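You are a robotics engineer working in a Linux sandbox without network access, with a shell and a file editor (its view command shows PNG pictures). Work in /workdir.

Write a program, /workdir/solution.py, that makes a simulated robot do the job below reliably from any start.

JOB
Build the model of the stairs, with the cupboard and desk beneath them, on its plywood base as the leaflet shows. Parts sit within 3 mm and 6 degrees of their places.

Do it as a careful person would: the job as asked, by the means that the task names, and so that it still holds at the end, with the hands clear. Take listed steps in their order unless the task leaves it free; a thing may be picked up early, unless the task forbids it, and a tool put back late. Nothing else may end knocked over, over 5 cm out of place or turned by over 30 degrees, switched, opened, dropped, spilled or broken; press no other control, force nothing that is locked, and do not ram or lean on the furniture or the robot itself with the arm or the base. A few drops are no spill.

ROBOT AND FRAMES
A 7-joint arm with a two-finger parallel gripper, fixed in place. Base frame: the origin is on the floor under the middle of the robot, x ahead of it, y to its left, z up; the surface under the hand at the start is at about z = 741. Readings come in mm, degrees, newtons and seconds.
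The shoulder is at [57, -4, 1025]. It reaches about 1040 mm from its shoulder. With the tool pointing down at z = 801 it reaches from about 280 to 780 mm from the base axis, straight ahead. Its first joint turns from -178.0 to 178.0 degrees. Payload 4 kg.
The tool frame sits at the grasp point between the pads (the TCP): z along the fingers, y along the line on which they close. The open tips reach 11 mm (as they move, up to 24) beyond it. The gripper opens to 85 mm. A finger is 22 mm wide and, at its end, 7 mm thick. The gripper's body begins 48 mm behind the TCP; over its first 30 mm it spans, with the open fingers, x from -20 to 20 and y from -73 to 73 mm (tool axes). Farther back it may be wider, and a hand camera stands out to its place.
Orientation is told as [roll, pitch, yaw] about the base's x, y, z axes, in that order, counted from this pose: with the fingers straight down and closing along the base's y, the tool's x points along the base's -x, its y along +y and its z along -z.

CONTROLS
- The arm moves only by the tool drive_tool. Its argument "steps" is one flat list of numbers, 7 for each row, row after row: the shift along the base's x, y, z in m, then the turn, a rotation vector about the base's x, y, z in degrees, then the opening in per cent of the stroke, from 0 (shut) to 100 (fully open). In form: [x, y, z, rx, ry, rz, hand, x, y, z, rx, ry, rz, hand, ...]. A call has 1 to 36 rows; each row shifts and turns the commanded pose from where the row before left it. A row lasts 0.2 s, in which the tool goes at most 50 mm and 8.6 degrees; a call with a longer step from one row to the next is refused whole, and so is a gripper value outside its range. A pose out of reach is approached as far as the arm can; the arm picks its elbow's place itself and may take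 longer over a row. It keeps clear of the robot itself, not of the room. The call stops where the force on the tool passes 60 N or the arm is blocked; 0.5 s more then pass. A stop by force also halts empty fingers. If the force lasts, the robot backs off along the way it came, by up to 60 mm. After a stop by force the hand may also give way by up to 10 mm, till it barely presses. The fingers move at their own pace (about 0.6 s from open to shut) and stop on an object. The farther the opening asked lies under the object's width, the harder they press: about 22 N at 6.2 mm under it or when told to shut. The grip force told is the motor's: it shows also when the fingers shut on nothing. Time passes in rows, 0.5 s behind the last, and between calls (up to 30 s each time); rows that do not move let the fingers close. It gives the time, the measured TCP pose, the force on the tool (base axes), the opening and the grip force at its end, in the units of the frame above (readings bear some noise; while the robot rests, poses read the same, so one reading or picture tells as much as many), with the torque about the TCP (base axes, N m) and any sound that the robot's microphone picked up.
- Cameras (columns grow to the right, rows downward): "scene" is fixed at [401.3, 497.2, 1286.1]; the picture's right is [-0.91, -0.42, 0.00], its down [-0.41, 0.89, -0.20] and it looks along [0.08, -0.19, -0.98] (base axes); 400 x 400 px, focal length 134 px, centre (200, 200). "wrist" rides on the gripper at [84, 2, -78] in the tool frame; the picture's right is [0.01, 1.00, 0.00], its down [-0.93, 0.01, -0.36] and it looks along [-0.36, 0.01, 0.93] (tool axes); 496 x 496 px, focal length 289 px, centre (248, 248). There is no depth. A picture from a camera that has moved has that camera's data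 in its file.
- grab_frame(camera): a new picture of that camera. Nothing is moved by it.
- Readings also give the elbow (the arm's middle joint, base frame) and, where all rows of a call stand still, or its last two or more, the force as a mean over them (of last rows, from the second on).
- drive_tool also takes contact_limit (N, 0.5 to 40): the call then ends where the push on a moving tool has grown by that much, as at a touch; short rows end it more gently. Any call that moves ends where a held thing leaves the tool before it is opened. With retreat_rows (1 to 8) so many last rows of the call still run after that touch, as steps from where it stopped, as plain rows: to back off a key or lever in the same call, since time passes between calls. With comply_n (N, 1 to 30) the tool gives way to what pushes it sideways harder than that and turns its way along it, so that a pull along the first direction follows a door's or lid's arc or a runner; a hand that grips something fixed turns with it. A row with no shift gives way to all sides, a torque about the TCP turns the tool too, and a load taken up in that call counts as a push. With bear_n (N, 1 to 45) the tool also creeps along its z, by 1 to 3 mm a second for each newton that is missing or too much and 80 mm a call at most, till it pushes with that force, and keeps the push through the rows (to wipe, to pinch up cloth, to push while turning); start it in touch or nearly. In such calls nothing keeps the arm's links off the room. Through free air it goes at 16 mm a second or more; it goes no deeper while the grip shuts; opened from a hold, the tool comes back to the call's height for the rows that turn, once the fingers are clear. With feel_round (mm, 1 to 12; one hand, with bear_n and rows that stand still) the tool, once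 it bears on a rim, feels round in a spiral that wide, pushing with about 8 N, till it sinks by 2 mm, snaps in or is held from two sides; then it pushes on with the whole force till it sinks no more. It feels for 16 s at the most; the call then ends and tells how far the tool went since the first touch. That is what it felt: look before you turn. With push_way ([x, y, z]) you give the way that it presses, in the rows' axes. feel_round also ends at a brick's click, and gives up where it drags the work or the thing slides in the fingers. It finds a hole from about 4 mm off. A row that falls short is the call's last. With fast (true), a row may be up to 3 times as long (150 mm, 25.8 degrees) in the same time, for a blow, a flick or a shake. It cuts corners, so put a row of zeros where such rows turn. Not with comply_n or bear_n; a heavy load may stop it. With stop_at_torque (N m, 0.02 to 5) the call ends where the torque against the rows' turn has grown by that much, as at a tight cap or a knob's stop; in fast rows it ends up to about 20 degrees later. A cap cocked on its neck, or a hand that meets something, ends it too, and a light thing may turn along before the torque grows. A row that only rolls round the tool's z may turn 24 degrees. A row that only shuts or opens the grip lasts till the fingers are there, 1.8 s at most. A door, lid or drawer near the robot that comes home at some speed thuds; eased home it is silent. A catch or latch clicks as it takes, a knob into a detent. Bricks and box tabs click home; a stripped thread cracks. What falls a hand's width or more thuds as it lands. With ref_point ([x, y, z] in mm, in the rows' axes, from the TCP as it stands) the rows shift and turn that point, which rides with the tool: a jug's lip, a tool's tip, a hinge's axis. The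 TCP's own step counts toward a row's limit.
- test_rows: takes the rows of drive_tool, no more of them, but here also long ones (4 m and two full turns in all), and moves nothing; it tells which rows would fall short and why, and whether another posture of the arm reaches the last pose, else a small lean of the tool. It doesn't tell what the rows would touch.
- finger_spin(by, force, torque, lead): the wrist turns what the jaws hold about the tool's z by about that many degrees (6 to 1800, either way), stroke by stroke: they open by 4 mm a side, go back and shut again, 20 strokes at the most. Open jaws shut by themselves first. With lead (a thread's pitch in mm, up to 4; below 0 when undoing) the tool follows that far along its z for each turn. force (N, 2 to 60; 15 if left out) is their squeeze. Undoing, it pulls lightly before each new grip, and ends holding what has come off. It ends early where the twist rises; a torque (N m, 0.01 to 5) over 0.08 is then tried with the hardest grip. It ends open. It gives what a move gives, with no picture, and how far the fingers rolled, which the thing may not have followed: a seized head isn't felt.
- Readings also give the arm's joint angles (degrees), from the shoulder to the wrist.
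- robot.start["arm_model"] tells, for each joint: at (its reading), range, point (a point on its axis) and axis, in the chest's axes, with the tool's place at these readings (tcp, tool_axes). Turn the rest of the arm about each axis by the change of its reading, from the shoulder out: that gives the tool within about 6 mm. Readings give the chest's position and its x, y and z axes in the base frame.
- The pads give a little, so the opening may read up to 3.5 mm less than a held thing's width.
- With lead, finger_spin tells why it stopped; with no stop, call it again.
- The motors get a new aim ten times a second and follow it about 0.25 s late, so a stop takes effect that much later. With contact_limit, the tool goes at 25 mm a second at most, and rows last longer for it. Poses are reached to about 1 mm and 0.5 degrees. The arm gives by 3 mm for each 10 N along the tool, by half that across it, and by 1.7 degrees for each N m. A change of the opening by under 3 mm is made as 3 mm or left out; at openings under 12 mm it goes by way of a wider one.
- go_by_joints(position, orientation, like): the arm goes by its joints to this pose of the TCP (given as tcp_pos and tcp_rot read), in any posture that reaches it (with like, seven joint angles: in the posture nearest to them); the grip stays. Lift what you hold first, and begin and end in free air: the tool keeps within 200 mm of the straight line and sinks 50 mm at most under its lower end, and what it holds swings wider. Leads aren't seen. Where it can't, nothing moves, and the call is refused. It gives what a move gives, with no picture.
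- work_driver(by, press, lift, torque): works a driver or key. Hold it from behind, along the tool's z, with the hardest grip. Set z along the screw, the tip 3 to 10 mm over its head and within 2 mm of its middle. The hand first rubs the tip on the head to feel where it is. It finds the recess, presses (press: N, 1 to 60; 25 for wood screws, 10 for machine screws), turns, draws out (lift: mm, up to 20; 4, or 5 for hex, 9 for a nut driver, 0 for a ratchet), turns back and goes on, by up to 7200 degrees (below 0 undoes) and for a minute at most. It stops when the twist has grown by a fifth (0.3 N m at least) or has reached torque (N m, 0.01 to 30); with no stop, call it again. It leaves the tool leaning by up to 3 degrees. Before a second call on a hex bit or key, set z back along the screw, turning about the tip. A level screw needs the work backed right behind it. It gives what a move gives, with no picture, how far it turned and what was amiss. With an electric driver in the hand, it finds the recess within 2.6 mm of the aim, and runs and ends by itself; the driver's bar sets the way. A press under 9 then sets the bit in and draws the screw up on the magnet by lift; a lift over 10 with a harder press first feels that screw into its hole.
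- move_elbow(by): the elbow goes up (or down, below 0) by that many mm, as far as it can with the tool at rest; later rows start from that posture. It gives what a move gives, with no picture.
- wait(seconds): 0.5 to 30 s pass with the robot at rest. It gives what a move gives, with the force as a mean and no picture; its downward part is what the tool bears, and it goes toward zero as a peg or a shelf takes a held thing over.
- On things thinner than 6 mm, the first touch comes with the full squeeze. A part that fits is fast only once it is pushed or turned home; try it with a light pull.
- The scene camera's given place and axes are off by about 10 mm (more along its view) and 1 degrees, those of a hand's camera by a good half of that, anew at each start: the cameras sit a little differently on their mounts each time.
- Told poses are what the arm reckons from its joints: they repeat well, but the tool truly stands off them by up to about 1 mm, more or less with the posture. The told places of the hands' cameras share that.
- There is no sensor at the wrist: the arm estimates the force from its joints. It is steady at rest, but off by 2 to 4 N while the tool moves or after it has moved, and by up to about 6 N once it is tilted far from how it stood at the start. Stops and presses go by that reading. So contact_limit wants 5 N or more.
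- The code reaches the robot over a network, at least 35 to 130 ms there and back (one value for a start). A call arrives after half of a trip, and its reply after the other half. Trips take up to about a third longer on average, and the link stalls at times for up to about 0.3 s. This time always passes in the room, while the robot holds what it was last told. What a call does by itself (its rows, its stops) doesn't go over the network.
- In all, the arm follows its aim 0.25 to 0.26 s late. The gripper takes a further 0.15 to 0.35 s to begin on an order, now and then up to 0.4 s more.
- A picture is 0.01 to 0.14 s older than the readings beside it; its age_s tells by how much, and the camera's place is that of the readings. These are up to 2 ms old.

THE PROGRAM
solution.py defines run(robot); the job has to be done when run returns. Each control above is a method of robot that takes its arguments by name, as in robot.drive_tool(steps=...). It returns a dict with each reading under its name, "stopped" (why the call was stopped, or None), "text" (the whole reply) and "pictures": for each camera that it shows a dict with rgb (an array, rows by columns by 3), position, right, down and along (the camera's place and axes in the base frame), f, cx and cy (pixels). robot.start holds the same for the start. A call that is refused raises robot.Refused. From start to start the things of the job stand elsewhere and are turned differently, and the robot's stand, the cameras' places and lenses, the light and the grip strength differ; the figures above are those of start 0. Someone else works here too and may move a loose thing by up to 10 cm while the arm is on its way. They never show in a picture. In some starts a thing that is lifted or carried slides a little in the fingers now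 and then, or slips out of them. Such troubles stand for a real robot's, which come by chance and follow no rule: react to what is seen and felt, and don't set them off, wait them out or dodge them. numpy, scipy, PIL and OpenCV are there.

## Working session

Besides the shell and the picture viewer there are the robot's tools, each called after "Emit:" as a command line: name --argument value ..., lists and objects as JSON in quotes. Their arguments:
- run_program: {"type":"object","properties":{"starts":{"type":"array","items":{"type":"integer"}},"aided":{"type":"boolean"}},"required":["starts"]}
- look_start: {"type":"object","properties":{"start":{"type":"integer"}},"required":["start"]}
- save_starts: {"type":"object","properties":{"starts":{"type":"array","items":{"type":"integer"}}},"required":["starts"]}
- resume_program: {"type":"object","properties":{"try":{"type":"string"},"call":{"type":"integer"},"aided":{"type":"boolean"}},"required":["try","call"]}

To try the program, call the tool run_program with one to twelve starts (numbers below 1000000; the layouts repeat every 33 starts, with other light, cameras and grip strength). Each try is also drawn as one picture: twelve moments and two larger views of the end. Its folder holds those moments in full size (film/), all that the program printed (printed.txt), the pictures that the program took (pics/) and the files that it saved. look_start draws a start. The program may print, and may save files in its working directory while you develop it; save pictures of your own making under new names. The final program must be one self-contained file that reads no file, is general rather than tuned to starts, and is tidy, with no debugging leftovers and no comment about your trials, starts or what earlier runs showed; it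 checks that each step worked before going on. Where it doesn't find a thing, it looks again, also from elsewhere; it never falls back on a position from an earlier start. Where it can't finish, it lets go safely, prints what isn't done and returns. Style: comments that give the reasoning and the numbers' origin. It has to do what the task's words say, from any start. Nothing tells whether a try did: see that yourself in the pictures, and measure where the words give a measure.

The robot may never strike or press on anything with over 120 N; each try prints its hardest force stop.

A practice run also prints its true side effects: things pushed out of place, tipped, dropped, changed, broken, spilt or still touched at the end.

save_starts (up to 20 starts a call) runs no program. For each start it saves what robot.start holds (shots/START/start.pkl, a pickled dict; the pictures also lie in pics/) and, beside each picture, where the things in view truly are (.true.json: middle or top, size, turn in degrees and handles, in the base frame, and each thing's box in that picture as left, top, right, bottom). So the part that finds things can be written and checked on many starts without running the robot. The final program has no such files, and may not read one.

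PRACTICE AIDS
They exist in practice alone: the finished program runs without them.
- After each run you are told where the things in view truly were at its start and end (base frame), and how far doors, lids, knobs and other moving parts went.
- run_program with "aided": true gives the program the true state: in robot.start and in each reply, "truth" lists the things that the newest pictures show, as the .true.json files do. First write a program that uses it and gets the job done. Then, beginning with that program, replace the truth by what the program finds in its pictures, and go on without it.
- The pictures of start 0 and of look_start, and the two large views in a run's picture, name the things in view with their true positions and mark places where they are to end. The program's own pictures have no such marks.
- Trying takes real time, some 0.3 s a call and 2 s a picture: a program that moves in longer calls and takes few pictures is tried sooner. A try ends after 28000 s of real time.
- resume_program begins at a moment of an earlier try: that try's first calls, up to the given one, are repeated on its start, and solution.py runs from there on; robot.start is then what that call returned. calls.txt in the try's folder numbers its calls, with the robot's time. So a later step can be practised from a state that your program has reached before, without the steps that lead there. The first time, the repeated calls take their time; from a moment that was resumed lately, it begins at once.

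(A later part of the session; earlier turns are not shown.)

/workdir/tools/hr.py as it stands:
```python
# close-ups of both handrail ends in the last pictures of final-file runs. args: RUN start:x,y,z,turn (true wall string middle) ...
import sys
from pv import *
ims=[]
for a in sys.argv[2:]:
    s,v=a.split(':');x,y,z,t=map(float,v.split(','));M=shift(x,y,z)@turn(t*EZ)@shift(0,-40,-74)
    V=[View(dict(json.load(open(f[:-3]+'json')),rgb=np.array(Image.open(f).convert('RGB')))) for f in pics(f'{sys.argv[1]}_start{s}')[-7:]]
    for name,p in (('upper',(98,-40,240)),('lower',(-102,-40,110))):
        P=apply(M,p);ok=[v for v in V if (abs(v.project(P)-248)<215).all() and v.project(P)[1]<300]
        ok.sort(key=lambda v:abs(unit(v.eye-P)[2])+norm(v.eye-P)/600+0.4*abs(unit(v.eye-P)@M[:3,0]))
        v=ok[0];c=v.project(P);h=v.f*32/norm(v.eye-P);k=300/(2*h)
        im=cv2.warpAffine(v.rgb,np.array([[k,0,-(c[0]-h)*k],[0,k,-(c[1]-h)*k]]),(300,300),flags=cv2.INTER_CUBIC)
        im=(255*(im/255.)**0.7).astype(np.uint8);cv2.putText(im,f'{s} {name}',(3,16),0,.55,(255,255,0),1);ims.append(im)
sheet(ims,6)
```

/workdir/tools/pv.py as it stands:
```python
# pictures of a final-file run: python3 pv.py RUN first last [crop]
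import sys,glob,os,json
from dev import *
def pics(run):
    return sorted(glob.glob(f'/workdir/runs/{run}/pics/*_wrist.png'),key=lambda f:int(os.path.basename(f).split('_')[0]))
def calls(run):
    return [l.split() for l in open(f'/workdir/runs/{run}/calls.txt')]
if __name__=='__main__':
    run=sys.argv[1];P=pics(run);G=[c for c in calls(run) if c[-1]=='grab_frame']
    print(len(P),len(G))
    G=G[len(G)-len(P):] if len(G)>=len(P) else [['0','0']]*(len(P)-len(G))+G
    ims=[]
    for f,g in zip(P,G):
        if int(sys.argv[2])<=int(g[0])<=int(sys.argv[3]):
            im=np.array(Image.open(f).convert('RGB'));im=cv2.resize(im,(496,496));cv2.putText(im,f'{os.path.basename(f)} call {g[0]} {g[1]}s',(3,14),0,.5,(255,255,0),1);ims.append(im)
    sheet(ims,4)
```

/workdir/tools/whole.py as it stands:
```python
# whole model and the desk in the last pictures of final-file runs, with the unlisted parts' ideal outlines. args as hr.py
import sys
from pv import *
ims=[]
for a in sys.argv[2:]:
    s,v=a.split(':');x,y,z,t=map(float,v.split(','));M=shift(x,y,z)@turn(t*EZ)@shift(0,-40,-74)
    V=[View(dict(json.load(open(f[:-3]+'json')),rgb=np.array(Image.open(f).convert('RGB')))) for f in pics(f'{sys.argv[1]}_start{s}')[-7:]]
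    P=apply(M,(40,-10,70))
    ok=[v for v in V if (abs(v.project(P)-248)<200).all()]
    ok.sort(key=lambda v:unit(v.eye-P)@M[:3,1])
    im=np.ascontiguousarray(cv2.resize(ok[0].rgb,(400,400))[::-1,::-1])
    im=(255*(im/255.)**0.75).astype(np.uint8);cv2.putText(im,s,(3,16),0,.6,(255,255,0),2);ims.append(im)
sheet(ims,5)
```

```bash
cd /workdir/tools; cmp ../solution.py ../runs/045_start259/solution.py && echo same; cat > end045.py <<'E'
from dev import *
E={214:(-53,"389,407,793 446,332,784 425,360,812 423,358,814 424,427,839 361,378,836 355,452,814 299,459,827 379,420,840 396,332,925 331,483,788 347,396,873 452,325,918 371,364,899 427,356,892 323,427,847"),
247:(-53,"389,407,793 447,332,784 425,360,812 423,359,814 424,427,839 361,378,836 355,452,814 299,459,827 379,420,840 396,332,925 331,483,788 348,395,873 403,388,866 372,364,899 452,325,918 324,427,847"),
251:(-57.5,"469,276,782 520,196,773 499,225,803 507,292,828 439,249,825 461,289,829 384,335,817 418,357,777 470,200,915 440,323,803 406,301,837 504,221,881 428,267,863 483,255,855 449,234,889 526,188,907"),
252:(-39,"324,472,790 397,413,781 368,433,811 354,500,835 303,437,833 405,407,915 224,501,824 311,482,837 317,426,896 280,507,811 255,476,844 373,432,889 286,451,870 342,457,863 348,401,922 249,533,785"),
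253:(-97,"505,-102,793 494,-196,784 498,-161,812 495,-160,814 544,-113,838 465,-103,835 507,-86,839 478,-2,827 502,-126,865 458,-161,925 517,-6,787 462,-121,899 498,-166,891 467,-81,873 512,-46,813 472,-42,847"),
254:(-46,"453,429,779 518,362,770 492,385,800 486,453,825 428,397,822 386,499,774 357,471,813 441,441,826 468,356,911 469,413,852 385,442,833 414,470,800 412,413,859 524,355,904 440,385,885 497,384,878"),
255:(-96,"525,77,779 516,-17,770 519,18,798 516,18,800 565,66,825 485,75,822 523,52,852 475,-23,943 515,-27,904 492,136,833 527,92,826 487,96,859 519,13,878 479,17,911 531,132,800 483,57,885"),
256:(-89,"494,-47,794 497,-141,785 496,-106,813 493,-106,815 535,-52,840 454,-54,837 496,-111,893 457,-152,959 497,-151,919 456,-111,927 492,49,789 455,-72,901 493,10,815 453,8,849 495,-71,867 454,-32,875"),
257:(-46,"335,495,788 402,427,779 377,453,807 376,450,809 368,518,833 311,463,831 268,563,783 380,393,952 324,506,835 296,478,868 352,477,861 352,421,920 380,449,887 268,507,842 296,535,809 324,449,894"),
258:(-59,"480,301,796 529,220,787 508,249,817 518,316,842 449,276,839 452,349,817 499,191,960 534,212,921 438,295,876 431,384,791 417,328,850 493,281,869 459,260,902 513,246,895 478,226,928 472,315,843"),
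259:(-84,"620,167,777 631,73,767 627,108,796 624,108,798 661,165,822 581,156,819 631,63,901 592,59,941 610,262,771 587,98,909 614,222,797 579,178,857 618,182,823 583,139,883 627,102,875 574,218,831")}
E
sed -n '/^C=/,$p' end040.py >> end045.py; export OMP_NUM_THREADS=1; python3 end045.py
A="214:424,427,839,-53 247:424,427,839,-53 251:507,292,828,-57.5 252:354,500,835,-39 253:544,-113,838,-97 254:486,453,825,-46 255:565,66,825,-96 256:535,-52,840,-89 257:368,518,833,-46 258:518,316,842,-59 259:661,165,822,-84"
python3 whole.py 045 $A && cp ../v/a.png ../v/whole045.png; python3 hr.py 045 $A && cp ../v/a.png ../v/rail045.png
```

```text
same
214 worst mm, distinct parts 0.8 16
247 worst mm, distinct parts 0.9 16
251 worst mm, distinct parts 0.9 16
252 worst mm, distinct parts 1.1 16
253 worst mm, distinct parts 1.1 16
254 worst mm, distinct parts 0.8 16
255 worst mm, distinct parts 0.8 16
256 worst mm, distinct parts 0.9 16
257 worst mm, distinct parts 1.3 16
258 worst mm, distinct parts 0.9 16
259 worst mm, distinct parts 1.2 16
```

View /workdir/v/whole045.png

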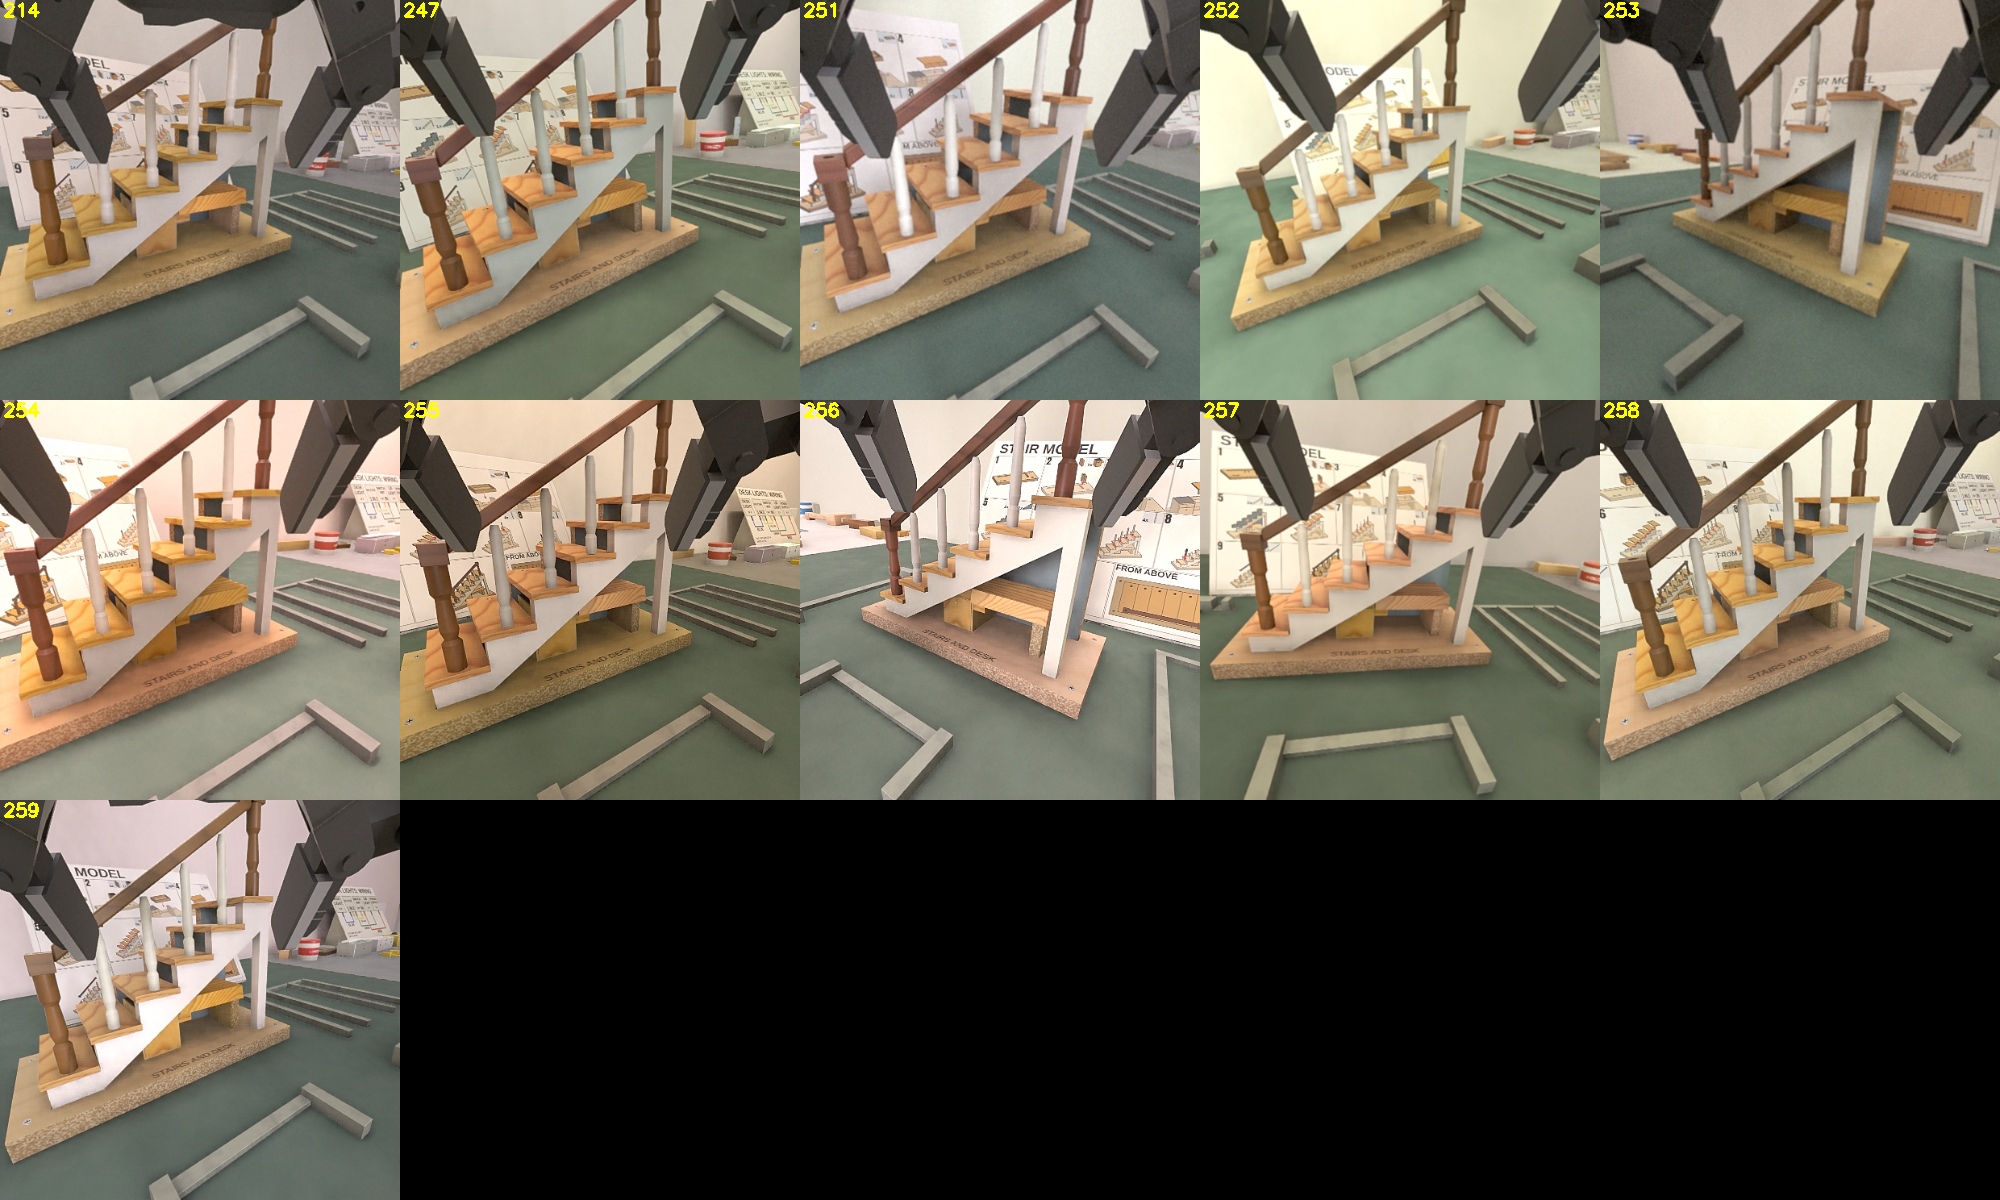

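View /workdir/v/rail045.png

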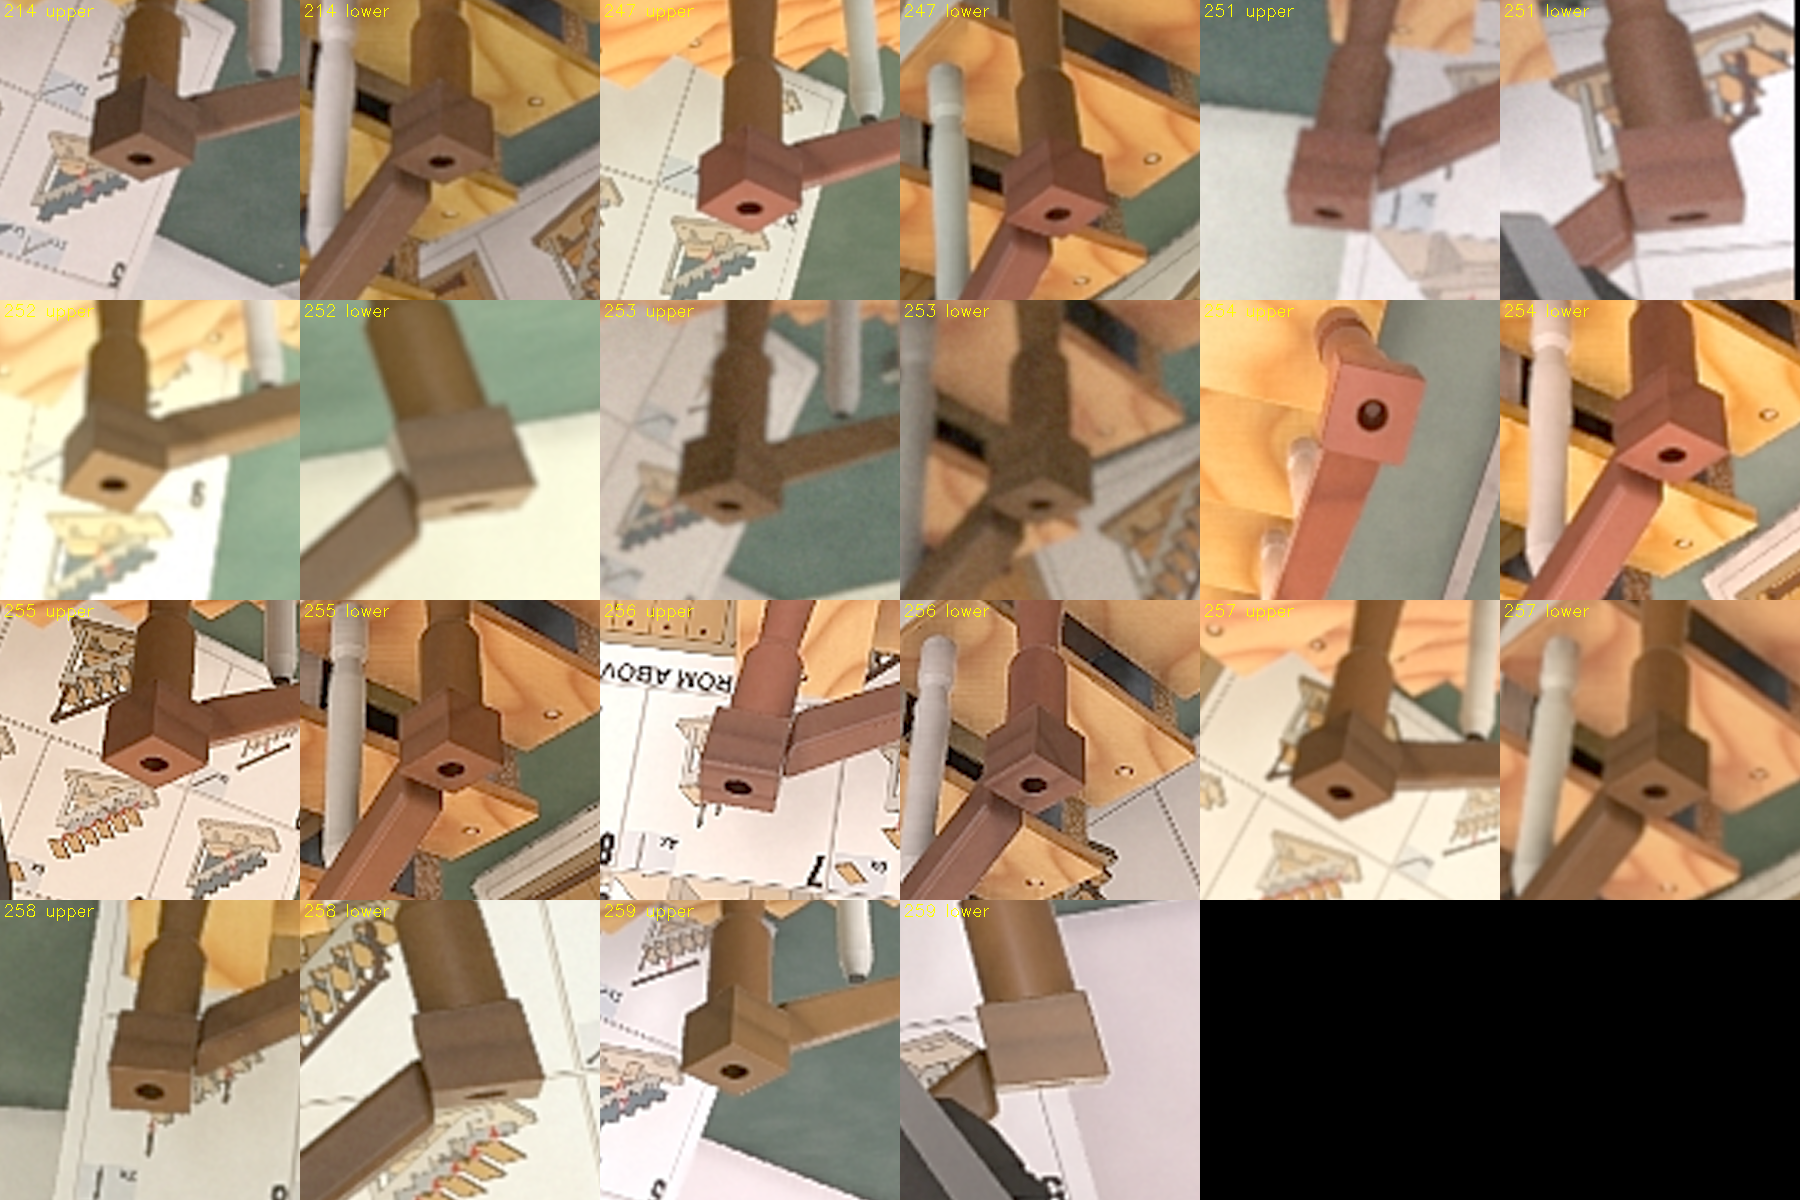

